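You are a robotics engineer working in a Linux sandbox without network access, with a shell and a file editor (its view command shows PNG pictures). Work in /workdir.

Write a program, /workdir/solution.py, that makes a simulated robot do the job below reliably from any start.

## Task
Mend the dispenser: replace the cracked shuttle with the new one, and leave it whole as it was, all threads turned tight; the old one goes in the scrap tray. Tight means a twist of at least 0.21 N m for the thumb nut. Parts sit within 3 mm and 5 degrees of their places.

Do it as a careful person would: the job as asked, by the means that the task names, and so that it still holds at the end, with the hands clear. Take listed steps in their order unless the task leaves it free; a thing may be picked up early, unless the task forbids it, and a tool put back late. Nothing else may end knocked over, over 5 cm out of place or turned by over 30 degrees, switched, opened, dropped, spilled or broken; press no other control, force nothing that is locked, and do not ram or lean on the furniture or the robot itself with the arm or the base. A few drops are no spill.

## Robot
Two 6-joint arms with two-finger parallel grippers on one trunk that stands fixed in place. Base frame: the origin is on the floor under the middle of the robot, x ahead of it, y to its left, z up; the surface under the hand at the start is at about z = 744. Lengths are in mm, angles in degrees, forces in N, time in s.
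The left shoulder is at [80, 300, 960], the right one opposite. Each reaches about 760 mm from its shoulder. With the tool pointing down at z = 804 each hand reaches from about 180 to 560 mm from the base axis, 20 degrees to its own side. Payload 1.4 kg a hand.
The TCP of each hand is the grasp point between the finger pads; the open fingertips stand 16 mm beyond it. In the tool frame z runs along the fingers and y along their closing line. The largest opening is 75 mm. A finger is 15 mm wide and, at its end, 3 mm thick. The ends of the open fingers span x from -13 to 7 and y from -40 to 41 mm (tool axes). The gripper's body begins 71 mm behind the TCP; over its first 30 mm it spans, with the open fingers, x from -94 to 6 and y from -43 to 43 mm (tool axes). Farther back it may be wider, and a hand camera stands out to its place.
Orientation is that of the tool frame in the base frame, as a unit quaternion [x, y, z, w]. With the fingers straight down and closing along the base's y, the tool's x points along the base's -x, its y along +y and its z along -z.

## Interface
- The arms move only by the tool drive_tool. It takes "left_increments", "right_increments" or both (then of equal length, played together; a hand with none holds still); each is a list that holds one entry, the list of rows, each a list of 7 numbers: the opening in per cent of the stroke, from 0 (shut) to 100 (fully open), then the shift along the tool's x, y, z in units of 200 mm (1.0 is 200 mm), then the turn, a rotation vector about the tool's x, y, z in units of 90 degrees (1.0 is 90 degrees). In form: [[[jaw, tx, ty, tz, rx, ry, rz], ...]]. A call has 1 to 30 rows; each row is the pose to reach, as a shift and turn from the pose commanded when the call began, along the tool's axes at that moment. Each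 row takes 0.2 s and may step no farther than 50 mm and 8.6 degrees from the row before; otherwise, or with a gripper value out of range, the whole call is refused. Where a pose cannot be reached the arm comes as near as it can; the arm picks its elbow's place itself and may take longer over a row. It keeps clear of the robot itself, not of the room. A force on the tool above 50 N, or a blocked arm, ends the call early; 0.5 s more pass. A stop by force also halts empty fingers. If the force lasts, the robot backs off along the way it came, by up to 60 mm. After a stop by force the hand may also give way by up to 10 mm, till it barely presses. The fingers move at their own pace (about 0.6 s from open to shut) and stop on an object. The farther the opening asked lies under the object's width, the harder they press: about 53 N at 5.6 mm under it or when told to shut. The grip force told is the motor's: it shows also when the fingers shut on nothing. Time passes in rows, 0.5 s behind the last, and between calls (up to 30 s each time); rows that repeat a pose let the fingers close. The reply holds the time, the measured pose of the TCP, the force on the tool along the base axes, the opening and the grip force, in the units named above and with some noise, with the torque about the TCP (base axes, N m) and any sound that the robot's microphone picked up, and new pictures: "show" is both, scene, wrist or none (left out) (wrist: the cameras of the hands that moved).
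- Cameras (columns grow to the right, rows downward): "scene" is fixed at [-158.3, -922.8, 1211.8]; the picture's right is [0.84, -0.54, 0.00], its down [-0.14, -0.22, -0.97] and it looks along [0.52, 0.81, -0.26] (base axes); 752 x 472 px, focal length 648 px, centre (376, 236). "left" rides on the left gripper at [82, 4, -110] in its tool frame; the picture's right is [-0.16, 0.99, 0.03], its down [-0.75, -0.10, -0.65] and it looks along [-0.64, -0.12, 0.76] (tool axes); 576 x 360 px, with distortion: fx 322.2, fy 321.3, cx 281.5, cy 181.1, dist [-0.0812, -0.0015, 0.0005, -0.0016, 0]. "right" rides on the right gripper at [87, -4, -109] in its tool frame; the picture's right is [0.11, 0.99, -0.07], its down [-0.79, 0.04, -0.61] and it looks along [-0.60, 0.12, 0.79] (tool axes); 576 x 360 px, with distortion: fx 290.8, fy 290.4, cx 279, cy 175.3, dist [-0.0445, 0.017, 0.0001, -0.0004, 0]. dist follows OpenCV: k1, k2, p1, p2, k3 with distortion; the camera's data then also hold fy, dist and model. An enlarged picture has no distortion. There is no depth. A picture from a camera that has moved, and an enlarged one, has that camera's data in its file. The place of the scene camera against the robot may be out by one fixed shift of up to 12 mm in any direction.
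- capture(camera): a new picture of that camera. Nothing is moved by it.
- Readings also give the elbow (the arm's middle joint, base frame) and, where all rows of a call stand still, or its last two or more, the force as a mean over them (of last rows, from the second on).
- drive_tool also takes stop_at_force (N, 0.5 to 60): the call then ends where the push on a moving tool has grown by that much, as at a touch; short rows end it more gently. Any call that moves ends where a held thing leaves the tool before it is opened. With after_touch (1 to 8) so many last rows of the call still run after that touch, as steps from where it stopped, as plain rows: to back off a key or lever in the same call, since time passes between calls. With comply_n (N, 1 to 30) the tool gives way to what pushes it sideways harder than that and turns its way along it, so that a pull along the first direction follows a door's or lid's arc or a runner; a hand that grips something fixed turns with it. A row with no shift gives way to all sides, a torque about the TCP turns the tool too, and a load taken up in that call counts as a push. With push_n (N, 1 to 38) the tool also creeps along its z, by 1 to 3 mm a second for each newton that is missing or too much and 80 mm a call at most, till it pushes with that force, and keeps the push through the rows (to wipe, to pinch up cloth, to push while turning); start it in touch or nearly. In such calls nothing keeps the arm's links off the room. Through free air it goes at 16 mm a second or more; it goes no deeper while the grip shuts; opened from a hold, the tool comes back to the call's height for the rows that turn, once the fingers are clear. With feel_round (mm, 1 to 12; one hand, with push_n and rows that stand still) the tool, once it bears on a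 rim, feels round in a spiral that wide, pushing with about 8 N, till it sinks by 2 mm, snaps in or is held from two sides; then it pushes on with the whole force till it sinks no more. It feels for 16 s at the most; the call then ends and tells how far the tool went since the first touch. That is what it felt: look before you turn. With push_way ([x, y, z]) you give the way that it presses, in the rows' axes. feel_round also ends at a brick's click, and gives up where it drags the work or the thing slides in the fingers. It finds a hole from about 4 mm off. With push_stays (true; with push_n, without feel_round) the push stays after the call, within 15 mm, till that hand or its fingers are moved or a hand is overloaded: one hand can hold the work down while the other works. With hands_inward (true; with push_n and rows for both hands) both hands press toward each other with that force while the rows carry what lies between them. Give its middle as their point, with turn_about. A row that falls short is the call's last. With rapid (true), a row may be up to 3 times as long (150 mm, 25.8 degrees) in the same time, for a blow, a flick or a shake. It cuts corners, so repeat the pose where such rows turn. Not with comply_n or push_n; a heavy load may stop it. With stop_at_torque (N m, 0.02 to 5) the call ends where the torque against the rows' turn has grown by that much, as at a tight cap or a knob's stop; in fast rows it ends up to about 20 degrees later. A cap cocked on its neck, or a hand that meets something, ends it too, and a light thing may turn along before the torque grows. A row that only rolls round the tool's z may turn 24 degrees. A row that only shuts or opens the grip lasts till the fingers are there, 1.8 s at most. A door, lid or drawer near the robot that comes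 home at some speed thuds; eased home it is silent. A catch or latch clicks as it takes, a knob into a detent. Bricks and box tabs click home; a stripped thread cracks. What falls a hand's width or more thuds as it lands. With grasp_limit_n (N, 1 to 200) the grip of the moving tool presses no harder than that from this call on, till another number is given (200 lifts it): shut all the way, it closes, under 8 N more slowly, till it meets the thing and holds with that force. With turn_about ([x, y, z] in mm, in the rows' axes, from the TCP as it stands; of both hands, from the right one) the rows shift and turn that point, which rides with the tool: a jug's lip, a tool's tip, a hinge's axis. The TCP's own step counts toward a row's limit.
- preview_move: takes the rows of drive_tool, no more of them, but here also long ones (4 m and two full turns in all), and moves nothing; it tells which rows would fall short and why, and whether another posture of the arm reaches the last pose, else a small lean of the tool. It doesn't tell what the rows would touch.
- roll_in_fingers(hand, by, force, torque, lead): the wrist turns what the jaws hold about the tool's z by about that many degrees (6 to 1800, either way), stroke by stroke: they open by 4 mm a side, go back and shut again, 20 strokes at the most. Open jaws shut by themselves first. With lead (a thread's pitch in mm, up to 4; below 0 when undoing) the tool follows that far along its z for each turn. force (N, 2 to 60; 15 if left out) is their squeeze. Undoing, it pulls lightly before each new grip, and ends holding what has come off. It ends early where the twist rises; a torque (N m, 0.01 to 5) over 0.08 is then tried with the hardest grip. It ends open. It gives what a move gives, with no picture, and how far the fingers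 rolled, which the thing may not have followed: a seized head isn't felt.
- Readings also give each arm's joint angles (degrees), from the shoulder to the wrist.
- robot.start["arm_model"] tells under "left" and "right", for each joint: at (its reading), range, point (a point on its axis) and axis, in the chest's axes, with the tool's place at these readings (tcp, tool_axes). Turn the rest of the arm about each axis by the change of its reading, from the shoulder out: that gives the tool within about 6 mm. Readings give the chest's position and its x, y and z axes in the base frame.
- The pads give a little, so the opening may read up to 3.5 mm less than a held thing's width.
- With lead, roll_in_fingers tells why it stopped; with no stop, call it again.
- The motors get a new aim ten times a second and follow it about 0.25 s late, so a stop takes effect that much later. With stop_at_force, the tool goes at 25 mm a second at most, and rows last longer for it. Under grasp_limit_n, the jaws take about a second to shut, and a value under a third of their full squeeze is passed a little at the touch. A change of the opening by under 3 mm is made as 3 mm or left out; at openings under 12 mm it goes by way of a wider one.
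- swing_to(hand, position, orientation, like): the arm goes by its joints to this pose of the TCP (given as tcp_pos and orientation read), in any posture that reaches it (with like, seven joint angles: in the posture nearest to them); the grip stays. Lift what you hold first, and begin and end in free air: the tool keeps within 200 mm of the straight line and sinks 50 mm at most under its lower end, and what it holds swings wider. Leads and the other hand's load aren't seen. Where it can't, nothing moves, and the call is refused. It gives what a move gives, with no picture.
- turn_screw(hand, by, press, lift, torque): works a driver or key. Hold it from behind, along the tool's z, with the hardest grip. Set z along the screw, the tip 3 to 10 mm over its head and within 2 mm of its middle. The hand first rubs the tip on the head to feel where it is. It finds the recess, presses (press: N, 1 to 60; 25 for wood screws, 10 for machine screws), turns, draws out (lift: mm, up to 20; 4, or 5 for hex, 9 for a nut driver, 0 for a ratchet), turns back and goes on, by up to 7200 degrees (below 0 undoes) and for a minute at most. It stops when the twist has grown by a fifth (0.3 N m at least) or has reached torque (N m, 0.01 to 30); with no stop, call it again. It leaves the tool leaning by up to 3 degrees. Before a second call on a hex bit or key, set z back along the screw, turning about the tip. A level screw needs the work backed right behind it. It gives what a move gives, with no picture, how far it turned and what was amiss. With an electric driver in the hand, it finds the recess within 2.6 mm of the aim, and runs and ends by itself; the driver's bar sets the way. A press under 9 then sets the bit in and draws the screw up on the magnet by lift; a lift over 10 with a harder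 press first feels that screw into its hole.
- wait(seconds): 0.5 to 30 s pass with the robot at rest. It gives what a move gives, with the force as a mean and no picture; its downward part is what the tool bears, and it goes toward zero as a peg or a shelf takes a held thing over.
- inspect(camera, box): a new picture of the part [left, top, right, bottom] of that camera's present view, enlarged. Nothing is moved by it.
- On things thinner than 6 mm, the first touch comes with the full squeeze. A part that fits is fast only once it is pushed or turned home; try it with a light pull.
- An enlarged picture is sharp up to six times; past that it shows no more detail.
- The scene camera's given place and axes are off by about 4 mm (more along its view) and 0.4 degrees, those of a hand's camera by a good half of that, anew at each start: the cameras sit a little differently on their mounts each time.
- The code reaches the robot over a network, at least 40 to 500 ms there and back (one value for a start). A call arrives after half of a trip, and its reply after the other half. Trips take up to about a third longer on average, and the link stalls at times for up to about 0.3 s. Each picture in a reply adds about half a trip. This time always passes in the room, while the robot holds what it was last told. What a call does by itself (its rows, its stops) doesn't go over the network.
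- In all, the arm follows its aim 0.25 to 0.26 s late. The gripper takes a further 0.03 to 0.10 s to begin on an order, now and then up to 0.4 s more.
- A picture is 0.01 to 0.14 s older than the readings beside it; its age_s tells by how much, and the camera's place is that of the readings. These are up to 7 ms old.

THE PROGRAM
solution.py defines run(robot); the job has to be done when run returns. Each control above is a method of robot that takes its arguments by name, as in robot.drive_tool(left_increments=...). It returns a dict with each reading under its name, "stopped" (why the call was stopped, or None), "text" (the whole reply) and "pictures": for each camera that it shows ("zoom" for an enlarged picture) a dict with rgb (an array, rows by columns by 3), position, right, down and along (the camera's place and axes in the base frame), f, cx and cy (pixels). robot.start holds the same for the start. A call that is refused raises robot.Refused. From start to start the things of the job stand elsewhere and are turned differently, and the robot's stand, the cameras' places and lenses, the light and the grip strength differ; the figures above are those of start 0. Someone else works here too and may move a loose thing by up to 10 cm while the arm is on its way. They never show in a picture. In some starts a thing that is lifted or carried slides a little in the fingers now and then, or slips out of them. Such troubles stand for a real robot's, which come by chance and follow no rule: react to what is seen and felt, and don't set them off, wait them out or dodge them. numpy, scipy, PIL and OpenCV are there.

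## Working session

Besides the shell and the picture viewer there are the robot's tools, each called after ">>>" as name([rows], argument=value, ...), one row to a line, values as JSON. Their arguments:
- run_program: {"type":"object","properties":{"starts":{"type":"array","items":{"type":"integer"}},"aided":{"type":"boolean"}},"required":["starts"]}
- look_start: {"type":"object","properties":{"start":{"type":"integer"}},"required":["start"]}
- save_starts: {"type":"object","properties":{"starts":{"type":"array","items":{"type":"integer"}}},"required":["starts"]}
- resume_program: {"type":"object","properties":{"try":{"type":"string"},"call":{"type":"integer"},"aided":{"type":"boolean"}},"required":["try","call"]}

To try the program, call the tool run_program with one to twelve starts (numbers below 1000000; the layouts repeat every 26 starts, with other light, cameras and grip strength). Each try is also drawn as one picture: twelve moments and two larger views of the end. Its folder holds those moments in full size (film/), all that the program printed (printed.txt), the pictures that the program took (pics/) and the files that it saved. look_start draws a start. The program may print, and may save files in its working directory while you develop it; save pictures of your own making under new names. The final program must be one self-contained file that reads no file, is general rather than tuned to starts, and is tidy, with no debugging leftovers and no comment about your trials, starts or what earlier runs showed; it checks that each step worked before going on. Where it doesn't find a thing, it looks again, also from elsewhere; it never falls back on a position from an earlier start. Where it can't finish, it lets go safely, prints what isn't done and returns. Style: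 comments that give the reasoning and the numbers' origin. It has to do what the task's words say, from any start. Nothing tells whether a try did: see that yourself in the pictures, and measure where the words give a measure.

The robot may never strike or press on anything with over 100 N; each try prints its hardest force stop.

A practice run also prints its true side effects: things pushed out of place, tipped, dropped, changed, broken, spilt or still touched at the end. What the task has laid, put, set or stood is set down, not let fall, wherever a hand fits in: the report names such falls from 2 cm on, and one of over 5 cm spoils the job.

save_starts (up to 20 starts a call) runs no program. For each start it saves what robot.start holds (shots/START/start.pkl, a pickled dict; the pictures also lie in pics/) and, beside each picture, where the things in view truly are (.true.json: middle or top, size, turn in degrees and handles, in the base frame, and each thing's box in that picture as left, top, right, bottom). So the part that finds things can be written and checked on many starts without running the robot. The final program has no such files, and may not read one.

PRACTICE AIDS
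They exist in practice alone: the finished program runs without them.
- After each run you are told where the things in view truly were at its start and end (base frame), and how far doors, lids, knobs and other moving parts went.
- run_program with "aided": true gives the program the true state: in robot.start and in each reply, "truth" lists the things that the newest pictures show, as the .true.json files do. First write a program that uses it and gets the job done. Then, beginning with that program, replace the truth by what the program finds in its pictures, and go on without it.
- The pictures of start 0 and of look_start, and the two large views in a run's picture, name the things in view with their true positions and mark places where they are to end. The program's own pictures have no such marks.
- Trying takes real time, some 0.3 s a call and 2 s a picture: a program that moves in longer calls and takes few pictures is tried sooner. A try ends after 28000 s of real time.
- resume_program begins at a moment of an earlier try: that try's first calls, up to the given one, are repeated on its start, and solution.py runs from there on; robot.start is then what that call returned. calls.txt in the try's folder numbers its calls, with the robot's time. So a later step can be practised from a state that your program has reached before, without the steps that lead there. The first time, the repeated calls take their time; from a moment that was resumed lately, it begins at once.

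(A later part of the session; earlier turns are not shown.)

```bash
cd /workdir && cat lib/j_job.py
```

```text
# ---------------------------------------------------------------------------
# The shuttles
# ---------------------------------------------------------------------------

# A shuttle's depth is how far its nose is inside the channel. Its stop is behind the guide plate from 60 on.
HOME, PAST, OUT = NOSE - MOUTH, 69., -14.
# The stop needs the plate 11 mm up; at 19 the top plate would come off the rods.
LIFT = 15.7
OFF_KNOB = np.array([0., -12., 32.])  # the way by which the fingers leave the knob


class Exchange:
    """Two hands at the dispenser: the holder raises the hopper by an end of its guide plate, along the rods,
    while the puller slides a shuttle through under it by the knob."""

    def __init__(self, scene, shuttle):
        self.scene, self.shuttle, self.weight, self.sag, options = scene, shuttle, 1.5, 0., []
        for shove in self.shoves():
            for self.holder, self.end, self.tilt in itertools.product(scene.arms, (-1, 1), (66, 61, 56)):
                for grasp in self.knob_grasps():
                    merit = self.at_home(grasp)
                    with scene.base.supposed(scene.base.where() @ shift(y=shove)):
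                        merit = min(merit + 0.3, self.course(grasp)[0])
                    options.append((merit, self.holder, self.end, self.tilt, grasp, shove))
            merit, self.holder, self.end, self.tilt, self.grasp, self.shove = max(options, key=lambda option: option[0])
            if merit > 0.5:
                break
        log('EXCHANGE', merit, self.holder.side, self.end, self.tilt, self.shove)  #DBG
        if merit < 0.1:
            raise Trouble("the two hands can't both get at the dispenser as it stands")

    def shoves(self):
        """How far the dispenser may be pushed back by its shuttle: over free table, and not 4 cm out of its place."""
        scene = self.scene
        room = scene.room(scene.arms[0], scene.base, *[t for t in scene.things if t.carrier], alone=True)
        yield 0
        for shove in (12, 24, 36) * (scene.old.carrier is scene.base):
            T = scene.base.where() @ shift(y=shove)
            dots = apply(T, scene.base.body.dots)
            if norm((T - scene.place)[:3, 3]) > 40 or np.minimum(room.gaps(dots), on_map(scene.back_room, dots)).min() < 8:
                return
            yield shove

    @property
    def puller(self):
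        return self.scene.other(self.holder)

    def knob_grasps(self):
        """Any steeper, and the fingers' heels meet the top plate; any flatter, and the camera meets the table."""
        return [hand_at((0, -52 * self.scene.size, 8), 90, tilt) for tilt in (42, 45, 48)]

    def plate_grasp(self):
        """As near the hopper's middle as the palm can get before it meets the top plate."""
        size = self.scene.size
        return hand_at(((74 - 0.7 * self.tilt) * size * self.end, 0, GUIDE_SEAT * size + 1), 90 + 90 * self.end, self.tilt)

    def station(self, depth, pitch, height=0., aside=0.):
        """A shuttle's pose on its way. With its knob raised (pitch), the hand clears the robot's stand.

        The deeper it is, the less it may slant, or its back would stand higher under the plate than its stop.
        """
        scene, pitch = self.scene, min(pitch, np.interp(depth, (12, 50, PAST), (20, 11, 0)))
        nose = scene.at(0, MOUTH + depth - NOSE_HEIGHT * math.sin(math.radians(pitch)), CHANNEL_FLOOR)
        return nose @ shift(aside, 0, height) @ pose(about(0, -pitch)) @ shift(y=-NOSE * scene.size)

    def depth(self):
        nose = apply(inv(self.scene.base.where()) @ self.shuttle.where(), self.scene.size * np.array([0, NOSE, NOSE_HEIGHT]))
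        return nose[1] / self.scene.size - MOUTH

    def at_home(self, grasp):
        """The merit of the puller's coming to the knob of a shuttle that is home."""
        scene, T = self.scene, self.station(HOME, 0) @ grasp
        with scene.hopper.supposed(scene.at(z=0)):
            room = scene.room(self.puller, scene.old, scene.new, alone=True)
        return room.merit([T, shift(*scene.base.where()[:3, :3] @ OFF_KNOB) @ T], SHUTTLE_WIDTH * scene.size)

    def course(self, grasp):
        """The merit of the puller's whole way with this grasp, and the pitch to do it with."""
        scene = self.scene
        holding = scene.room(self.holder, scene.base, self.shuttle, *[t for t in scene.things if t.carrier], alone=True)
        grips = [scene.at(x * self.end, 0, z) @ self.plate_grasp() for x, z in ((0, LIFT), (0, 0), (45, 20))]
        hold = holding.merit(grips, scene.hopper.width + 14)
        if hold <= 0:
            return hold, 0
        with scene.hopper.supposed(scene.at(z=LIFT)):
            room = scene.room(self.puller, scene.old, scene.new, alone=True)
        room.other = self.holder.balls(self.holder.angles_for(grips[0]), scene.hopper.width)

        def merit(pitch):
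            poses = [self.station(depth, pitch) @ grasp for depth in (OUT, 12, 30, 50, 60, PAST)]
            return min(room.merit(poses, SHUTTLE_WIDTH * scene.size), 1) - pitch / 100

        way, best = max((merit(pitch), pitch) for pitch in range(0, 21, 4))
        return min(hold, self.at_home(grasp), way), best

    def merit(self, arm, grasp):
        from_the_front = grasp[1, 2] > 0.5 and grasp[1, 3] < -40
        return self.course(grasp)[0] if arm is self.puller and from_the_front else 0.

    def hold_up(self):
        """Raise the hopper by finding its weight. Pulled up by position alone it would stick, then jump."""
        scene, arm = self.scene, self.holder
        raised = scene.at(z=LIFT + self.sag)
        goal, point = raised @ inv(scene.hopper.local), apply(raised, GUIDE_SEAT * scene.size * UP)
        softness = np.radians(SOFTNESS) @ arm.levers(goal, point)[:, 2] ** 2
        for _ in range(10):
            arm.glide(goal, 5, self.weight * UP, point, 0.8)
            scene.feel_load(scene.hopper)
            miss = raised[2, 3] - scene.hopper.where()[2, 3]
            log('LIFT', self.weight, miss, softness)  #DBG
            if abs(miss) < 0.7:
                return
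            self.weight = min(self.weight + 0.75 * miss / softness, 9)
        if abs(miss) > 2:
            raise Trouble("the hopper doesn't rise as it should")

    def lift(self):
        scene = self.scene
        way_out = scene.base.where()[:3, :3] @ [45 * self.end, 0, 20]
        scene.take(self.holder, scene.hopper, self.plate_grasp(), 14, way_out)
        # The rods keep the plate in place, so here it is the hand that the grip has squared up.
        scene.look(self.holder)
        scene.hopper.put(scene.base.where(), self.holder)
        self.hold_up()
        scene.look(self.holder)  # under load the hand lies lower than it is read
        self.hold_up()

    def check_gap(self, views):
        """The puller's camera looks straight into the gap. If the plate has sagged in the holder's fingers,
        which the rods allow by some 6 degrees, it is held that much higher."""
        scene, level = self.scene, self.scene.hopper.where()
        with scene.hopper.supposed(level):
            pads = apply(self.holder.where(), PADS)
            seen = scene.refine(views, scene.hopper, (0.3, 0.05, 1.2, 0.05, 4, 0.05), pads, MATCH + 0.08)
            sag = np.clip(apply(level - scene.hopper.where(), GUIDE_SEAT * scene.size * UP)[2], -2, 6)
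        log('GAP', seen, sag)  #DBG
        if seen and abs(sag - self.sag) > 1:
            self.sag = sag
            self.hold_up()

    def take_knob(self):
        scene, shuttle = self.scene, self.shuttle
        scene.stand_by(self.holder)
        scene.take(self.puller, shuttle, self.grasp, 18, scene.base.where()[:3, :3] @ OFF_KNOB)
        # The channel keeps the shuttle level and square, so here it is the hand that the grip has moved.
        place = self.station(self.depth(), 0)
        scene.look(self.puller)
        shuttle.put(place, self.puller)

    def make_room(self):
        """Push the dispenser back by the held knob, so that the puller won't meet the robot's stand."""
        scene, arm = self.scene, self.puller
        start, way, force, gone = arm.where(), scene.base.where()[:3, 1], 3., 0.
        while gone < self.shove - 3 and force < 12:
            force += arm.glide(shift(*(gone + 5) * way) @ start, 5, force * way - 2 * UP, tremor=0.5) @ way > 3
            gone = (arm.where() - start)[:3, 3] @ way
            log('SHOVE', force, gone)  #DBG
        arm.play(arm.line(arm.angles(), 10))
        scene.base.put(shift(*gone * way) @ scene.base.where())
        scene.look(arm)
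        scene.old.put(self.station(HOME, 0), arm)

    def slide(self, goal, height):
        """Slide the held shuttle to a depth in stages, each too short to drag the dispenser if it is blocked."""
        shuttle = self.shuttle
        pitch, start = self.course(inv(shuttle.local))[1], self.depth()
        for depth in np.linspace(start, goal, math.ceil(abs(goal - start) / 21) + 1)[1:]:
            way = self.scene.base.where()[:3, 1] * np.sign(depth - self.depth())
            for push in (0, 1.2, 2.5):
                lag = self.puller.glide(self.station(depth, pitch, height) @ inv(shuttle.local), 6, push * way, tremor=0.7) @ way
                self.scene.feel_load(shuttle)
                log('SLIDE', depth, push, lag)  #DBG
                if lag < 5:
                    break
            else:
                raise Trouble(f"the {shuttle.name} sticks {HOME - self.depth():.0f} mm from home")

    @contextlib.contextmanager
    def raised(self, retreat):
        """Keep the hopper up for the shuttle. After trouble that goes back, lest the plate come down on its stop."""
        self.lift()
        try:
            yield
        except Trouble:
            if self.puller.holds(self.shuttle.width):
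                self.slide(retreat, 1)
            raise
        self.scene.lower_hopper()

    def draw_out(self):
        scene, old = self.scene, self.scene.old
        self.take_knob()
        if self.shove:
            self.make_room()
        if self.depth() > PAST:
            self.slide(PAST, 0.5)
        with self.raised(PAST):
            self.check_gap(scene.look(self.puller))
            self.slide(OUT, 1)
            scene.see_load(scene.look(self.holder), old)
            if self.depth() > -2:
                self.slide(OUT, 1)
        self.puller.way_out = 5 * UP

    def from_the_side(self):
        """The puller's camera sees little but the knob. The holder's shows how the new shuttle lies in the fingers."""
        views = self.scene.look(self.holder)
        if not self.scene.see_load(views, self.scene.new):
            raise Trouble("the new shuttle isn't seen in the fingers")
        return views

    def enter(self):
        """Bring the new shuttle's nose into the channel, which is only 2 mm wider. A miss merely bends the wrist."""
        scene, arm, new = self.scene, self.puller, self.scene.new
        self.from_the_side()
        pitch = self.course(inv(new.local))[1]
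        for aside, height in ((0, 2), (-0.8, 2.5), (0.8, 2.5), (0, 3.5), (-1.6, 2), (1.6, 2), (0, 0.8)):
            arm.settle(self.station(-8, pitch, height, aside) @ inv(new.local))
            views = scene.look(arm, scene.at(0, MOUTH, GUIDE_SEAT + 6)[:3, 3], 100)
            self.check_gap(views)
            views += self.from_the_side()
            T = new.where()  #DBG
            new.put(fit(views, [(new.body, np.eye(4))], new.where(), (1, 1, 1, 1, 0.7, 0.7), scene.placed(new),
                        apply(arm.where(), PADS), (5, 3, 2))[0], arm)
            log('JOINT', offset(np.eye(4), inv(T) @ new.where())); overlay('joint', views[1], [new.placed()], scene.placed(new))  #DBG
            arm.settle(self.station(-4, pitch, height, aside) @ inv(new.local), 0.9)
            log('NOSE', (inv(self.station(0, pitch)) @ new.where() @ [0, NOSE * scene.size, 0, 1])[:3] - [0, NOSE * scene.size, 0])  #DBG
            before = -math.inf
            while self.depth() > before + 1.5:
                before = self.depth()
                arm.glide(self.station(max(before, 0) + 10, pitch, height, aside) @ inv(new.local), 2.5, tremor=0.8)
                scene.feel_load(new)
                log('ENTER', aside, height, self.depth())  #DBG
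                if self.depth() > 12:
                    return
        raise Trouble("the new shuttle doesn't go into the channel")

    def slide_in(self):
        scene, arm, new = self.scene, self.puller, self.scene.new
        if new.carrier is scene.base:
            self.take_knob()
        else:
            scene.bring(new, [(1.5, grasp) for grasp in self.knob_grasps()], self.merit)
            scene.go(arm, self.station(OUT - 12, self.course(inv(new.local))[1], 6) @ inv(new.local))
            scene.look(arm)
            arm.way_out = 5 * UP
        if self.depth() < PAST - 5:
            with self.raised(OUT):
                if self.depth() < 5:
                    self.enter()
                self.slide(PAST, 1.5)
                scene.refine(scene.look(self.holder) + scene.look(arm), new, IN_CHANNEL)
                if self.depth() < PAST - 4:
                    self.slide(PAST + 2, 1)
        # The channel's end wall is the shuttle's place.
        self.slide(HOME - 4, 0.5)
        arm.glide(self.station(HOME, 0) @ inv(new.local), 4, 2 * scene.base.where()[:3, 1], tremor=0.6)
        scene.leave_in_channel(new)
        scene.see(arm, new)
        log('HOME', self.depth() - HOME)  #DBG
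        if new.carrier is not scene.base or self.depth() < HOME - 2:
            raise Trouble("the new shuttle isn't home")


# ---------------------------------------------------------------------------
# The job
# ---------------------------------------------------------------------------

class Job(Handling):
    """Each step goes on from wherever the things are, so it can be tried again after trouble."""

    def lower_hopper(self):
        arm = self.hopper.carrier
        with contextlib.suppress(Trouble):
            self.feel_load(self.hopper)
            arm.glide(self.base.where() @ inv(self.hopper.local), 6, 0.5 * UP, tremor=0.7)
        self.hopper.put(self.base.where(), self.base)
        arm.release(self.hopper.width + 14)
        self.stand_by(arm)

    def leave_in_channel(self, shuttle):
        arm, depth = shuttle.carrier, (inv(self.base.where()) @ shuttle.where())[1, 3]
        shuttle.put(self.at(z=CHANNEL_FLOOR) @ shift(y=min(depth, 0)), self.base)
        arm.release(shuttle.width + 18)
        arm.way_out = self.base.where()[:3, :3] @ OFF_KNOB
        arm.leave()

    def in_channel(self, shuttle):
        x, y, z = apply(inv(self.at(0, MOUTH, CHANNEL_FLOOR)) @ shuttle.where(), [0, NOSE * self.size, 0])
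        return abs(x) < 8 and abs(z) < 10 and 10 < y < 110

    def take_off(self, nut, rod):
        hand = NutHand(self, nut, rod)
        if nut.carrier is self.base:
            hand.unscrew()
        elif nut.carrier is None:
            hand.fetch()
        if nut.carrier is not self.top:
            hand.park()

    def tray_spot(self, arm, grasp):
        """The best place in the tray for the cracked shuttle in this grasp, with its merit."""
        room, best = self.room(arm, self.old, alone=True), (0., None)
        # Held by the knob, it is let down nose first, so that the slanting fingers stay clear of the rim.
        lie = shift(y=NOSE * self.size) @ pose(about(0, -6 * (grasp[1, 3] < -40))) @ shift(y=-(NOSE + 3) * self.size)
        for end, turn, x, y in itertools.product((0, 180), (0, -12, 12, -24, 24), (0, -12, 12), (0, -6, 6)):
            spot = self.tray.where() @ upright((x, y, TRAY_FLOOR), end + turn) @ lie
            at_rim = apply(spot, self.old.body.dots) * [1, 1, 0] + (self.tray.where()[2, 3] + TRAY_RIM - 2) * UP
            merit = min((room.gaps(at_rim).min() - 4) / 12, 1.5)
            if merit > best[0]:
                best = max(best, (min(merit, room.merit([spot @ grasp, shift(*HOVER) @ spot @ grasp], self.old.width + 12)), spot),
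                           key=lambda option: option[0])
        return best[0] - 0.15, best[1]

    def scrap(self):
        old = self.old
        if old.carrier is self.base:
            Exchange(self, old).draw_out()
        for thing in (old, self.tray):
            if not thing.known():
                self.seek(thing)
        if not self.in_tray():
            arm = self.bring(old, shuttle_grasps(self.size), lambda a, grasp: self.tray_spot(a, grasp)[0])
            self.stand_by(self.other(arm))
            self.go(arm, shift(*HOVER) @ self.tray_spot(arm, inv(old.local))[1] @ inv(old.local))
            views = [self.picture(arm)]
            self.see_load(views, old)
            if not self.refine(views, self.tray, (6, 6, 3, 0.7, 0.7, 2)):
                self.tray.lose()
                raise Trouble("the scrap tray isn't where it was")
            spot = self.tray_spot(arm, inv(old.local))[1]
            if spot is None:
                raise Trouble("the hand can't get into the scrap tray")
            try:
                self.set_down(old, spot, 12)
            except Trouble:
                self.tray.lose()
                raise
            self.face(arm, self.tray.where()[:3, 3], 0, 0, 300)
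            views = [self.picture(arm)]
            self.refine(views, self.tray, (6, 6, 3, 0.7, 0.7, 2))
            if not self.refine(views, old, (8, 8, 4, 6, 2, 5), old.where()[:3, 3]) and not self.note(old, views):
                old.lose()
            if not self.in_tray():
                raise Trouble("the cracked shuttle isn't seen lying flat in the scrap tray")

    def in_tray(self):
        if not self.old.known() or self.old.carrier or lean(self.old.where()) > 6:
            return False
        corners = apply(inv(self.tray.where()) @ self.old.where(), self.old.body.starts)
        return (np.abs(corners[:, :2]) < self.tray.body.starts[:, :2].max(0) + 6).all()

    def put_on(self, nut, rod):
        hand = NutHand(self, nut, rod)
        if nut.carrier is self.base:
            hand.approach(hand.middle)
        else:
            if nut.carrier is hand.arm:
                hand.park()  # after trouble it is gripped anew
            hand.fetch()
            hand.set_on_rod()
        hand.run_down()
        hand.let_go()

    def level(self, hands):
        """Bring both nuts to bear with the top plate level.

        The plate is a seesaw on the hopper. Tipped, it loads the lower nut three times as much as the other, so
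        that one stops at once while the other turns on and on. Level, it stops both after a short turn.
        """
        last = math.inf
        for hand in 12 * hands:
            turned = hand.wring(SNUG, 150, 5)
            if max(last, turned) < 25:
                return
            if turned < 4:
                hand.slacken(30)
            last = turned
        raise Trouble("the thumb nuts don't come to bear")

    def tighten(self):
        """By turns. From snug to tight is about 25 degrees, and a stop comes late: hence short, slow strokes."""
        hands = [NutHand(self, nut, rod) for nut, rod in zip(self.nuts, (-ROD_X, ROD_X))][::-1]
        self.level(hands)
        # Poor pads slip before TIGHT is reached. The nuts must then at least withstand what is asked.
        for twist in [TIGHT] * 6 + [ASKED]:
            if max(hand.wring(twist, 27, 2) for hand in hands) < math.inf:
                break
        else:
            raise Trouble("the thumb nuts don't get tight")
        if max(hand.rise for hand in hands) > 3:
            raise Trouble("the thumb nuts are tight, but the top plate sits too high")

    def back_off(self):
        """After trouble: note what has been lost, let go of what is fast in the dispenser, and lay a shuttle aside."""
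        if self.hopper.carrier in self.arms:
            self.lower_hopper()
        for arm in self.arms:
            load = next((t for t in self.things if t.carrier is arm), None)
            if load in (self.old, self.new) and self.in_channel(load):
                self.leave_in_channel(load)
            elif load is None or not arm.holds(load.width):
                if load is not None:
                    load.lose()
                if arm.opening == 0:
                    arm.release(min(max(arm.width(), 25) + 15, STROKE))
                arm.leave()
        for shuttle in (self.old, self.new):
            if shuttle.carrier in self.arms:
                self.lay_aside(shuttle)

    def give_up(self):
        for thing in (*self.nuts, self.old, self.new):
            with contextlib.suppress(Trouble):
                if thing.carrier in self.arms:
                    self.lay_aside(thing)
        self.fold()

    def fold(self):
        for arm in self.arms:
            with contextlib.suppress(Trouble):
                self.stand_by(arm)

    def steps(self):
        rods = list(zip(("first", "second"), self.nuts, (-ROD_X, ROD_X)))
        return ([("finding the things", self.survey)]
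                + [(f"taking off the {name} nut", functools.partial(self.take_off, *rod)) for name, *rod in rods]
                + [("scrapping the cracked shuttle", self.scrap),
                   ("fitting the new shuttle", lambda: Exchange(self, self.new).slide_in())]
                + [(f"putting back the {name} nut", functools.partial(self.put_on, *rod)) for name, *rod in rods]
                + [("tightening the nuts", self.tighten)])

    def attempt(self, name, step):
        for _ in range(7):
            try:
                step()
                return True
            except Trouble as trouble:
                print(f"Trouble in {name}: {trouble}.")
                log('TROUBLE', name, trouble)  #DBG
            for _ in range(3):
                with contextlib.suppress(Trouble):
                    self.back_off()
                    break
        return False


def run(robot):
    job = Job(robot)
    steps = job.steps()
    while steps and job.attempt(*steps[0]):
        steps.pop(0)
    if steps:
        job.give_up()
        print("Not done: " + "; ".join(name for name, _ in steps) + ".")
    else:
        job.fold()
        print("Done: the new shuttle is in, both nuts are tight, and the cracked shuttle lies in the scrap tray.")
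```

```bash
cd /workdir && cat lib/debug.py src/dev.py tools/ck.py tools/ed.py tools/build.py; ls tools runs | head -80
```

```text
import pickle, time, io, traceback
np.set_printoptions(precision=2, suppress=True, linewidth=220)
_F = [None]; _N = [0]; _T0 = time.time()
def log(*a):
    if _F[0] is None: _F[0] = open('log.txt', 'w')
    print('   ', *[round(float(x), 2) if isinstance(x, (float, np.floating)) else x for x in a], file=_F[0]); _F[0].flush()
_REC = []
def record(control, arguments, reply):
    _N[0] += 1
    _REC.append((control, arguments, {k: v for k, v in reply.items() if k != 'pictures'}))
    if control in ('capture', 'inspect'):
        log(f"\b\b\b\b#{_N[0]} {control[:3]} {arguments['camera']}".replace('\b', '')); return
    side = 'right' if 'right_increments' in arguments or arguments.get('hand') == 'right' else 'left'
    a = ' '.join(f"{k}={v}" if 'incr' not in k else f"{len(v[0])}r" for k, v in arguments.items() if k not in ('position', 'orientation', 'hand'))
    extra = ' | '.join(l for l in reply['text'].split('\n') if not l.startswith(('left_', 'right_', 'chest', 'head', 'time')) and 'joints allow' not in l)
    g = lambda k: str(reply.get(side + '_' + k, '')).replace(' ', '')
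    log(f"#{_N[0]} {control[:5]} {side[0].upper()} {a} t{reply['time_s']} p{g('tcp_pos')} F{g('mean force') or g('ft_force')} M{g('ft_torque')} w{g('gripper_width')} g{g('grip_force')} {extra}")
_VIEWS = {}
import sys as _sys
def _packed(v): return v if isinstance(v, dict) else {a: (cv2.imencode('.png', b)[1] if a in ('rgb', 'clear') else b) for a, b in v.__dict__.items() if a not in ('tone', 'edges')}
def keep_view(view):
    for n in _VIEWS:
        if _sys.getrefcount(_VIEWS[n]) <= 2: _VIEWS[n] = _packed(_VIEWS[n])
    _VIEWS[_N[0]] = view
def dump():
    import resource; log('RSS', resource.getrusage(resource.RUSAGE_SELF).ru_maxrss // 1024, 'cpu', time.process_time())
    pickle.dump(_REC, open('rec.pkl', 'wb'))
    pickle.dump({n: _packed(v) for n, v in _VIEWS.items()}, open('views.pkl', 'wb'))
def overlay(name, view, bodies, others=(), zoom=2):
    im = cv2.resize(view.rgb, None, fx=zoom, fy=zoom, interpolation=cv2.INTER_CUBIC)
    if bodies:
        for u, v in outline(view, bodies, others, 2.)[1]:
            x, y = int((u + .5) * zoom), int((v + .5) * zoom); im[y, x - 1:x + 1] = (0, 255, 0)
    cv2.imwrite(f'o{_N[0]:04d}_{name}.jpg', im[::-1, ::-1, ::-1], [cv2.IMWRITE_JPEG_QUALITY, 88])
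def truth_pose(th):
    d = {t['name']: t for t in th if 'centre' in t}; b = d['dispenser base']
    k = (sum(b['size']) + d['top plate']['size'][0]) / (134 + 163 + 164 + 126)
    c = d['top plate']['centre']
    return upright([c[0], c[1], b['foot_top_z'][0]], b['yaw']), k
def truly(link, *names):
    if 'truth' in link.start:
        r = link.call('capture', camera='scene')
        log('TRUTH', [(t['name'], t['centre'], t['yaw'], t['tilt']) for t in r['truth'] if t['name'] in names and 'centre' in t])

def checkpoint(job, name):
    link = job.link; robot, start, state = link.robot, link.start, link.state
    link.robot = None; link.state = {k: v for k, v in state.items() if k != 'pictures'}
    class P(pickle.Pickler):
        def persistent_id(s, o): return o.__name__ if isinstance(o, type) and globals().get(o.__name__) is o and o.__module__ == Link.__module__ else None
    with open(f'ck_{name}.pkl', 'wb') as f: P(f).dump((_N[0], job))
    link.robot, link.state = robot, state; log('CHECKPOINT', name, 'call', _N[0], 'real', time.time() - _T0)
def restore(robot, path):
    class U(pickle.Unpickler):
        def persistent_load(s, n): return globals()[n]
    _N[0], job = U(open(path, 'rb')).load(); job.link.robot = robot
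    if 'left_tcp_pos' in robot.start: job.link.state = robot.start
    return job
import os
CFG = dict(only=None, ck=None)
def run(robot):
    try:
        job = restore(robot, CFG['ck']) if CFG['ck'] else Job(robot)
        steps = list(enumerate(job.steps())); first = getattr(job, 'done', 0)
        for i, (name, step) in steps[first:]:
            if CFG['only'] is not None and i not in CFG['only']: continue
            log('STEP', i, name)
            if not job.attempt(name, step):
                job.give_up(); print('Not done', name); return
            job.done = i + 1; checkpoint(job, str(i)); job.kept = None
        job.fold(); print('Done; size', round(job.size, 3), 'real', round(time.time() - _T0))
    except Exception:
        log(traceback.format_exc()); print('crash', traceback.format_exc()[-400:])
    finally: dump()
import sys,pickle,glob; sys.path.insert(0,'/workdir/tools')
import sol
from sol import *
sol.log=lambda *a: print('   ', *[round(float(x), 2) if isinstance(x, (float, np.floating)) else x for x in a]) if VERB[0] else None
VERB=[True]
def load(run,i=0):
    path=glob.glob(f'/workdir/runs/{run}/ck_{i}.pkl')[0] if not run.endswith('.pkl') else run
    class U(pickle.Unpickler):
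        def persistent_load(s,n): return getattr(sol,n)
    return U(open(path,'rb')).load()[1]
def tile(ims,cols,out,scale=1.):
    ims=[cv2.resize(i,None,fx=scale,fy=scale,interpolation=cv2.INTER_AREA) for i in ims]
    while len(ims)%cols: ims.append(0*ims[0])
    cv2.imwrite(out,np.vstack([np.hstack(ims[i:i+cols]) for i in range(0,len(ims),cols)])[...,::-1])
def drawn(view,bodies,others=(),zoom=1):
    im=cv2.resize(view.rgb,None,fx=zoom,fy=zoom,interpolation=cv2.INTER_CUBIC)
    for u,v in outline(view,bodies,others,3.)[1]:
        x,y=int((u+.5)*zoom),int((v+.5)*zoom); im[y,x]=(0,255,0)
    return im[::-1,::-1].copy()

def views_of(run):
    out={}
    for n,d in pickle.load(open(glob.glob(f'/workdir/runs/{run}/views.pkl')[0] if not run.endswith('.pkl') else run,'rb')).items():
        v=View.__new__(View); v.__dict__.update(d); v.rgb=cv2.imdecode(d['rgb'],-1); v.clear=cv2.imdecode(d['clear'],-1)
        v.tone=16*np.sqrt(cv2.GaussianBlur(v.rgb.astype(np.float32),(0,0),0.6)+10); out[n]=v
    return out
def sub(f,a,b,n=1):
    f='/workdir/lib/'+f; s=open(f).read(); assert s.count(a)==n,(f,a,s.count(a)); open(f,'w').write(s.replace(a,b))
def between(f,a,b,new):
    f='/workdir/lib/'+f; s=open(f).read(); assert s.count(a)==1,(f,a,s.count(a)); i=s.index(a); j=s.index(b,i+1) if b else len(s); open(f,'w').write(s[:i]+new+s[j:])
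import sys,glob,re
# build.py final | build.py dev [extra files]
mode=sys.argv[1]; files=sorted(glob.glob('/workdir/lib/[0a-z]_*.py'))
parts=[open(f).read().strip('\n') for f in files]
if mode=='final':
    parts=['\n'.join(l for l in p.split('\n') if '#DBG' not in l) for p in parts]
else:
    parts+= [open('/workdir/lib/debug.py').read()]+[open(f).read() for f in sys.argv[2:]]
out='\n\n\n'.join(parts)+'\n'
out=out.replace('"""\n\n\nimport','"""\n\nimport')
open('/workdir/solution.py' if mode!='mod' else '/workdir/tools/sol.py','w').write(out)
runs:
003_start1
003_start4
004_start12
004_start21
004_start8
005_start16
005_start23
006_start23
007_start23
009_start16
010_start16
010_start2
010_start23
011_start23
012_start1
012_start12
012_start13
012_start14
012_start17
012_start2
012_start24
012_start5
012_start6
012_start9
013_start23
014_start0
015_start1
015_start10
015_start11
015_start12
015_start2
015_start3
015_start4
015_start5
015_start6
015_start7
015_start8
015_start9
016_start10
016_start12
016_start13
016_start14
016_start15
016_start16
016_start17
016_start5
017_start0
017_start19
017_start3
017_start7
018_start0
018_start19
018_start3
018_start7
019_start12
019_start18
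019_start20
019_start22
019_start25
019_start5
020_start105
020_start106
020_start107
020_start108
020_start109
020_start110
020_start112
020_start113
020_start114
020_start115
020_start116
020_start117
021_start108
022_start108
022_start110
022_start111
022_start112
022_start116
022_start118
```

```bash
cd /workdir && ls runs | grep 023; cat tools/st.sh tools/tr.sh tools/show.py tools/track.py; for r in runs/023_*; do echo $r $(grep -c TROUBLE $r/log.txt) $(ls $r/views.pkl 2>/dev/null); grep -E "TROUBLE" $r/log.txt | head -12; done
```

```text
023_start108
023_start111
023_start116
023_start118
023_start120
023_start121
023_start122
023_start123
023_start125
023_start126
023_start127
023_start128
#!/bin/bash
# st.sh run step [extra-exclude] [width]
awk -v a="STEP $2 " -v b="CHECKPOINT $2 " 'index($0,a){p=1} index($0,b){p=0} p' runs/$1/log.txt | grep -vE "path|cap |ins |glide miss|${3:-zzz}" | sed -E 's/(left|right) joints allow[^|]*//; s/rapid=True//; s/M\[[^]]*\]//; s/drive //; s/ +/ /g; s/\[ /[/g' | cut -c1-${4:-130}
#!/bin/bash
# tr.sh run lines-before lines-after [nth]
grep -vE "path|cap |ins " runs/$1/log.txt | sed -E 's/(left|right) joints allow[^|]*//; s/rapid=True//; s/M\[[^]]*\]//; s/drive //; s/ +/ /g; s/\[ /[/g' | grep -m${4:-1} -B$2 -A$3 TROUBLE | tail -$(($2+$3+1)) | cut -c1-140
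import sys; sys.path.insert(0,'/workdir/tools')
import pickle,cv2,numpy as np
run=sys.argv[1]; V=pickle.load(open(f'/workdir/runs/{run}/views.pkl','rb')); ims=[]
for n in map(int,sys.argv[4:]):
    im=cv2.resize(cv2.imdecode(V[n]['rgb'],-1),(576,360))[::-1,::-1,::-1].copy(); cv2.putText(im,str(n),(5,20),0,.7,(0,255,0),2); ims.append(im)
cols,scale=int(sys.argv[2]),float(sys.argv[3])
while len(ims)%cols: ims.append(0*ims[0])
cv2.imwrite('/tmp/v.png',cv2.resize(np.vstack([np.hstack(ims[i:i+cols]) for i in range(0,len(ims),cols)]),None,fx=scale,fy=scale,interpolation=cv2.INTER_AREA))
import pickle,sys,numpy as np
run,name=sys.argv[1:3]; lo,hi=(map(int,sys.argv[3:5]) if len(sys.argv)>3 else (0,9999))
rec=pickle.load(open(f'/workdir/runs/{run}/rec.pkl','rb')); last=None
for i,(c,a,r) in enumerate(rec):
    if not lo<=i+1<=hi or c not in('capture','inspect'): continue
    th=[(*map(int,t['centre']),int(t['yaw']),t['tilt']) for t in r.get('truth',[]) if t['name'] in name.split(',') and 'centre' in t]
    if th and th!=last: print(i+1,*th); last=th
runs/023_start108 2 runs/023_start108/views.pkl
    TROUBLE fitting the new shuttle the right hand does not get to its aim
    TROUBLE fitting the new shuttle the new shuttle isn't home
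runs/023_start111 1 runs/023_start111/views.pkl
    TROUBLE fitting the new shuttle the new shuttle lies otherwise than it seemed
runs/023_start116 1
    TROUBLE fitting the new shuttle the left arm stopped: it fell short
runs/023_start118 0 runs/023_start118/views.pkl
runs/023_start120 1
    TROUBLE fitting the new shuttle the new shuttle sticks 78 mm from home
runs/023_start121 2 runs/023_start121/views.pkl
    TROUBLE scrapping the cracked shuttle the cracked shuttle meets something on its way down
    TROUBLE scrapping the cracked shuttle the cracked shuttle meets something on its way down
runs/023_start122 1 runs/023_start122/views.pkl
    TROUBLE scrapping the cracked shuttle the cracked shuttle meets something on its way down
runs/023_start123 1 runs/023_start123/views.pkl
    TROUBLE scrapping the cracked shuttle the cracked shuttle isn't seen lying flat in the scrap tray
runs/023_start125 1
    TROUBLE fitting the new shuttle the new shuttle doesn't go into the channel
runs/023_start126 2
    TROUBLE taking off the second nut the left arm stopped: stopped in row 2 (left hand): the held thing left the tool; the commanded pose is now the measured one
    TROUBLE fitting the new shuttle the new shuttle lies otherwise than it seemed
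runs/023_start127 7 runs/023_start127/views.pkl
    TROUBLE fitting the new shuttle the left arm stopped: stopped in row 6 (left hand): the held thing left the tool; the commanded pose is now the measured one
    TROUBLE fitting the new shuttle the new shuttle doesn't go into the channel
    TROUBLE fitting the new shuttle the new shuttle doesn't go into the channel
    TROUBLE fitting the new shuttle the new shuttle doesn't go into the channel
    TROUBLE fitting the new shuttle the new shuttle doesn't go into the channel
    TROUBLE fitting the new shuttle the new shuttle doesn't go into the channel
    TROUBLE fitting the new shuttle the new shuttle doesn't go into the channel
runs/023_start128 7 runs/023_start128/views.pkl
    TROUBLE scrapping the cracked shuttle the left arm stopped: stopped in row 8 (left hand): the held thing left the tool; the commanded pose is now the measured one
    TROUBLE scrapping the cracked shuttle something holds the right arm up
    TROUBLE scrapping the cracked shuttle something holds the right arm up
    TROUBLE scrapping the cracked shuttle the right arm stopped: stopped in row 3 (right hand): the force on the tool passed its limit at 50 N (the readings are from after the stop); the commanded pose is now the measured one
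    TROUBLE scrapping the cracked shuttle something holds the right arm up
    TROUBLE scrapping the cracked shuttle something holds the right arm up
    TROUBLE scrapping the cracked shuttle something holds the right arm up
```

```bash
cd /workdir && for s in 108 111 118 121 122 123 125 126 120 116; do echo == $s; grep -E "JOINT|NOSE|ENTER|GAP|EXCHANGE" runs/023_start$s/log.txt | head -40; done
```

```text
== 108
    EXCHANGE 0.64 right 1 66 0
    GAP True 1.45
    EXCHANGE 0.61 left -1 66 0
    GAP True 0.04
    JOINT [ 0.39 -0.14  0.49  0.32 -0.06  0.03]
    EXCHANGE 0.61 left -1 66 0
    GAP True 0.02
    JOINT [ 0.42  0.15  0.28  0.31 -0.64  0.16]
    NOSE [ 0.53 -4.46  1.66]
    ENTER 0 2 9.01
    ENTER 0 2 18.28
    EXCHANGE 0.64 right 1 66 0
== 111
    EXCHANGE 1.0 right 1 61 0
    GAP True 0.45
    EXCHANGE 1.0 right 1 66 0
    EXCHANGE 1.0 right 1 66 0
    GAP True 0.33
    JOINT [-0.64  0.34  0.3   0.33  0.62 -0.16]
    NOSE [-0.26 -4.7   1.88]
    ENTER 0 2 0.86
    ENTER 0 2 0.6
    GAP True 0.25
    JOINT [-0.28  0.15  0.39  0.36 -0.13 -0.03]
    NOSE [-1.72 -4.18  2.95]
    ENTER -0.8 2.5 -0.48
    ENTER -0.8 2.5 -0.07
    GAP True 0.2
    JOINT [-0.5   0.07  0.2   0.64  0.01  0.16]
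    NOSE [ 0.39 -4.14  2.61]
    ENTER 0.8 2.5 1.31
    ENTER 0.8 2.5 1.09
    GAP True 0.42
    JOINT [-0.36  0.19  0.61  0.17  0.19 -0.14]
    NOSE [-1.36 -3.74  3.24]
    ENTER 0 3.5 9.2
    ENTER 0 3.5 18.76
== 118
    EXCHANGE 0.76 right 1 66 0
    GAP False 0.0
    EXCHANGE 0.76 right 1 66 0
    GAP True 2.21
    JOINT [ 1.02  0.3   0.45 -0.31 -0.46 -0.28]
    NOSE [ 0.5  -3.99  1.88]
    ENTER 0 2 9.8
    ENTER 0 2 20.69
== 121
    EXCHANGE 0.7 right 1 66 0
    GAP True 1.31
    EXCHANGE 0.62 right 1 66 0
    GAP True 0.75
    JOINT [ 2.05  0.89  0.24  0.06 -0.39 -0.34]
    NOSE [ 0.19 -4.25  1.59]
    ENTER 0 2 0.22
    ENTER 0 2 -0.41
    GAP True 0.31
    JOINT [ 0.64  0.64  0.28 -0.13 -0.22 -0.45]
    NOSE [-0.34 -4.69  1.16]
    ENTER -0.8 2.5 9.93
    ENTER -0.8 2.5 19.94
== 122
    EXCHANGE 0.94 right 1 66 0
    GAP True 1.15
    EXCHANGE 0.97 right 1 66 0
    GAP True 1.17
    JOINT [0.27 1.77 0.26 0.01 0.42 0.18]
    NOSE [-0.14 -4.09  2.86]
    ENTER 0 2 9.78
    ENTER 0 2 19.12
== 123
    EXCHANGE 1.0 left -1 66 0
    GAP True 0.06
    EXCHANGE 1.0 left -1 66 0
    GAP True 1.27
    JOINT [ 0.01  0.1   0.34 -0.52  0.18  0.15]
    NOSE [-0.38 -3.04  3.1 ]
    ENTER 0 2 1.33
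    ENTER 0 2 1.42
    GAP True 2.76
    JOINT [-0.17  0.08  0.28 -0.3  -0.03  0.12]
    NOSE [-1.18 -3.94  1.38]
    ENTER -0.8 2.5 1.85
    ENTER -0.8 2.5 1.69
    GAP True 2.71
    JOINT [ 0.33  0.13 -0.14  0.12  0.45  0.21]
    NOSE [-0.44 -3.74  1.99]
    ENTER 0.8 2.5 2.52
    ENTER 0.8 2.5 2.61
    GAP True 2.66
    JOINT [ 0.18 -0.03  0.16 -0.24  0.16  0.35]
    NOSE [ 1.3  -4.04  3.42]
    ENTER 0 3.5 1.66
    ENTER 0 3.5 1.77
    GAP True 2.83
    JOINT [-0.33  0.03  0.01 -0.07  0.28 -0.09]
    NOSE [-2.96 -3.6   2.63]
    ENTER -1.6 2 2.33
    ENTER -1.6 2 2.55
    GAP True 2.78
    JOINT [ 0.16  0.01 -0.13  0.09  0.54  0.21]
    NOSE [ 2.63 -4.03  0.35]
    ENTER 1.6 2 8.64
    ENTER 1.6 2 18.19
== 125
    EXCHANGE 1.0 left -1 66 0
    GAP True -0.01
    EXCHANGE 1.0 left -1 66 0
    GAP True 0.67
    JOINT [-0.35  0.13  0.18  0.07 -0.28  0.11]
    NOSE [ 0.51 -4.45  1.23]
    ENTER 0 2 1.14
    ENTER 0 2 1.16
    GAP True 0.72
    JOINT [-0.22  0.13  0.02  0.29 -0.19  0.17]
    NOSE [ 0.33 -3.84  2.36]
    ENTER -0.8 2.5 0.66
    ENTER -0.8 2.5 0.76
    GAP True 0.83
    JOINT [-0.23 -0.13  0.5  -0.08 -0.35  0.11]
    NOSE [ 0.72 -4.32  1.45]
    ENTER 0.8 2.5 0.67
    ENTER 0.8 2.5 0.69
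    GAP True 0.88
    JOINT [-0.26  0.35 -0.19  0.45  0.09  0.17]
    NOSE [ 0.86 -4.48  3.37]
    ENTER 0 3.5 0.92
    ENTER 0 3.5 0.87
    GAP True 0.52
    JOINT [-0.42  0.58  0.31 -0.12 -0.27  0.35]
    NOSE [-2.83 -4.39  2.48]
    ENTER -1.6 2 0.95
    ENTER -1.6 2 0.81
    GAP True 0.98
    JOINT [-0.25  0.43  0.16  0.25 -0.89  0.28]
    NOSE [ 1.79 -4.86  0.82]
    ENTER 1.6 2 1.09
    ENTER 1.6 2 1.14
    GAP True 1.19
    JOINT [-0.76  0.06  0.16 -0.04  0.63  0.28]
    NOSE [-0.83 -4.45  1.52]
    ENTER 0 0.8 1.08
    ENTER 0 0.8 1.18
    EXCHANGE 1.0 left -1 66 0
    GAP True 0.49
== 126
    EXCHANGE 0.96 right 1 61 0
    GAP True -0.3
    EXCHANGE 0.89 right 1 61 0
    EXCHANGE 0.89 right 1 61 0
    GAP True -0.09
    JOINT [-0.13  0.26  0.09  0.26  0.37 -0.18]
    NOSE [ 0.74 -3.98  2.84]
    ENTER 0 2 -0.13
    ENTER 0 2 -0.25
    GAP True 0.3
    JOINT [-0.24  0.54  0.25  0.45  0.99 -0.35]
    NOSE [-0.48 -4.02  1.75]
    ENTER -0.8 2.5 9.04
    ENTER -0.8 2.5 18.16
== 120
    EXCHANGE 1.0 left -1 66 0
    GAP True 0.75
    EXCHANGE 1.0 left -1 66 0
    GAP True 1.9
    JOINT [ 0.51 -1.24 -0.37 -0.23 -0.22 -0.17]
    NOSE [ 0.27 -4.27  0.84]
    ENTER 0 2 10.04
    ENTER 0 2 13.09
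    EXCHANGE 1.0 left -1 66 0
== 116
    EXCHANGE 0.3 right 1 66 36
    GAP True -0.49
    EXCHANGE 0.25 right 1 66 0
    EXCHANGE 0.22 right 1 66 0
```

```bash
cd /workdir && ls runs/023_start125/*joint* runs/023_start123/*joint* runs/023_start111/*joint* runs/023_start120/*joint* runs/023_start121/*joint* runs/023_start118/*joint*| tr '\n' ' '; cat tools/mont.py; ls runs/023_start125 | head -30; ls runs/023_start125/pics | tail -5; ls runs/023_start125/pics | wc -l
```

```text
runs/023_start111/o0232_joint.jpg runs/023_start111/o0239_joint.jpg runs/023_start111/o0249_joint.jpg runs/023_start111/o0257_joint.jpg runs/023_start118/o0237_joint.jpg runs/023_start120/o0221_joint.jpg runs/023_start121/o0325_joint.jpg runs/023_start121/o0332_joint.jpg runs/023_start123/o0218_joint.jpg runs/023_start123/o0233_joint.jpg runs/023_start123/o0242_joint.jpg runs/023_start123/o0253_joint.jpg runs/023_start123/o0263_joint.jpg runs/023_start123/o0276_joint.jpg runs/023_start125/o0233_joint.jpg runs/023_start125/o0242_joint.jpg runs/023_start125/o0253_joint.jpg runs/023_start125/o0264_joint.jpg runs/023_start125/o0275_joint.jpg runs/023_start125/o0285_joint.jpg runs/023_start125/o0297_joint.jpg runs/023_start125/o0356_joint.jpg runs/023_start125/o0365_joint.jpg runs/023_start125/o0376_joint.jpg import sys,glob
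from PIL import Image, ImageDraw
# mont.py out cols scale files...
out,cols,sc=sys.argv[1],int(sys.argv[2]),float(sys.argv[3])
fs=sys.argv[4:]
ims=[Image.open(f).convert('RGB') for f in fs]
ims=[i.resize((int(i.width*sc),int(i.height*sc)),Image.LANCZOS) for i in ims]
w=max(i.width for i in ims);h=max(i.height for i in ims)
rows=(len(ims)+cols-1)//cols
im=Image.new('RGB',(w*cols,h*rows))
d=ImageDraw.Draw(im)
for k,i in enumerate(ims):
    im.paste(i,(w*(k%cols),h*(k//cols)))
    d.text((w*(k%cols)+3,h*(k//cols)+3),'/'.join(fs[k].split('/')[-3:]).replace('pics/',''),fill=(255,255,0))
im.save(out,quality=90)
calls.txt
ck_0.pkl
ck_1.pkl
ck_2.pkl
ck_3.pkl
film
film.png
log.txt
o0044_thu.jpg
o0049_thu.jpg
o0054_thu.jpg
o0059_thu.jpg
o0068_thu.jpg
o0072_thu.jpg
o0079_thu.jpg
o0081_thu.jpg
o0086_thu.jpg
o0092_thu.jpg
o0098_thu.jpg
o0107_thu.jpg
o0113_thu.jpg
o0117_cra.jpg
o0120_cra.jpg
o0142_hop.jpg
o0147_cra.jpg
o0166_cra.jpg
o0170_cra.jpg
o0172_cra.jpg
o0172_scr.jpg
o0181_cra.jpg
431_right.png
432_zoom.json
432_zoom.png
433_left.json
433_left.png
208
```

```bash
cd /workdir && python3 tools/mont.py /tmp/m.jpg 2 0.7 runs/023_start125/o0233_joint.jpg runs/023_start123/o0218_joint.jpg runs/023_start111/o0232_joint.jpg runs/023_start118/o0237_joint.jpg
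```

```text
(no output)
```

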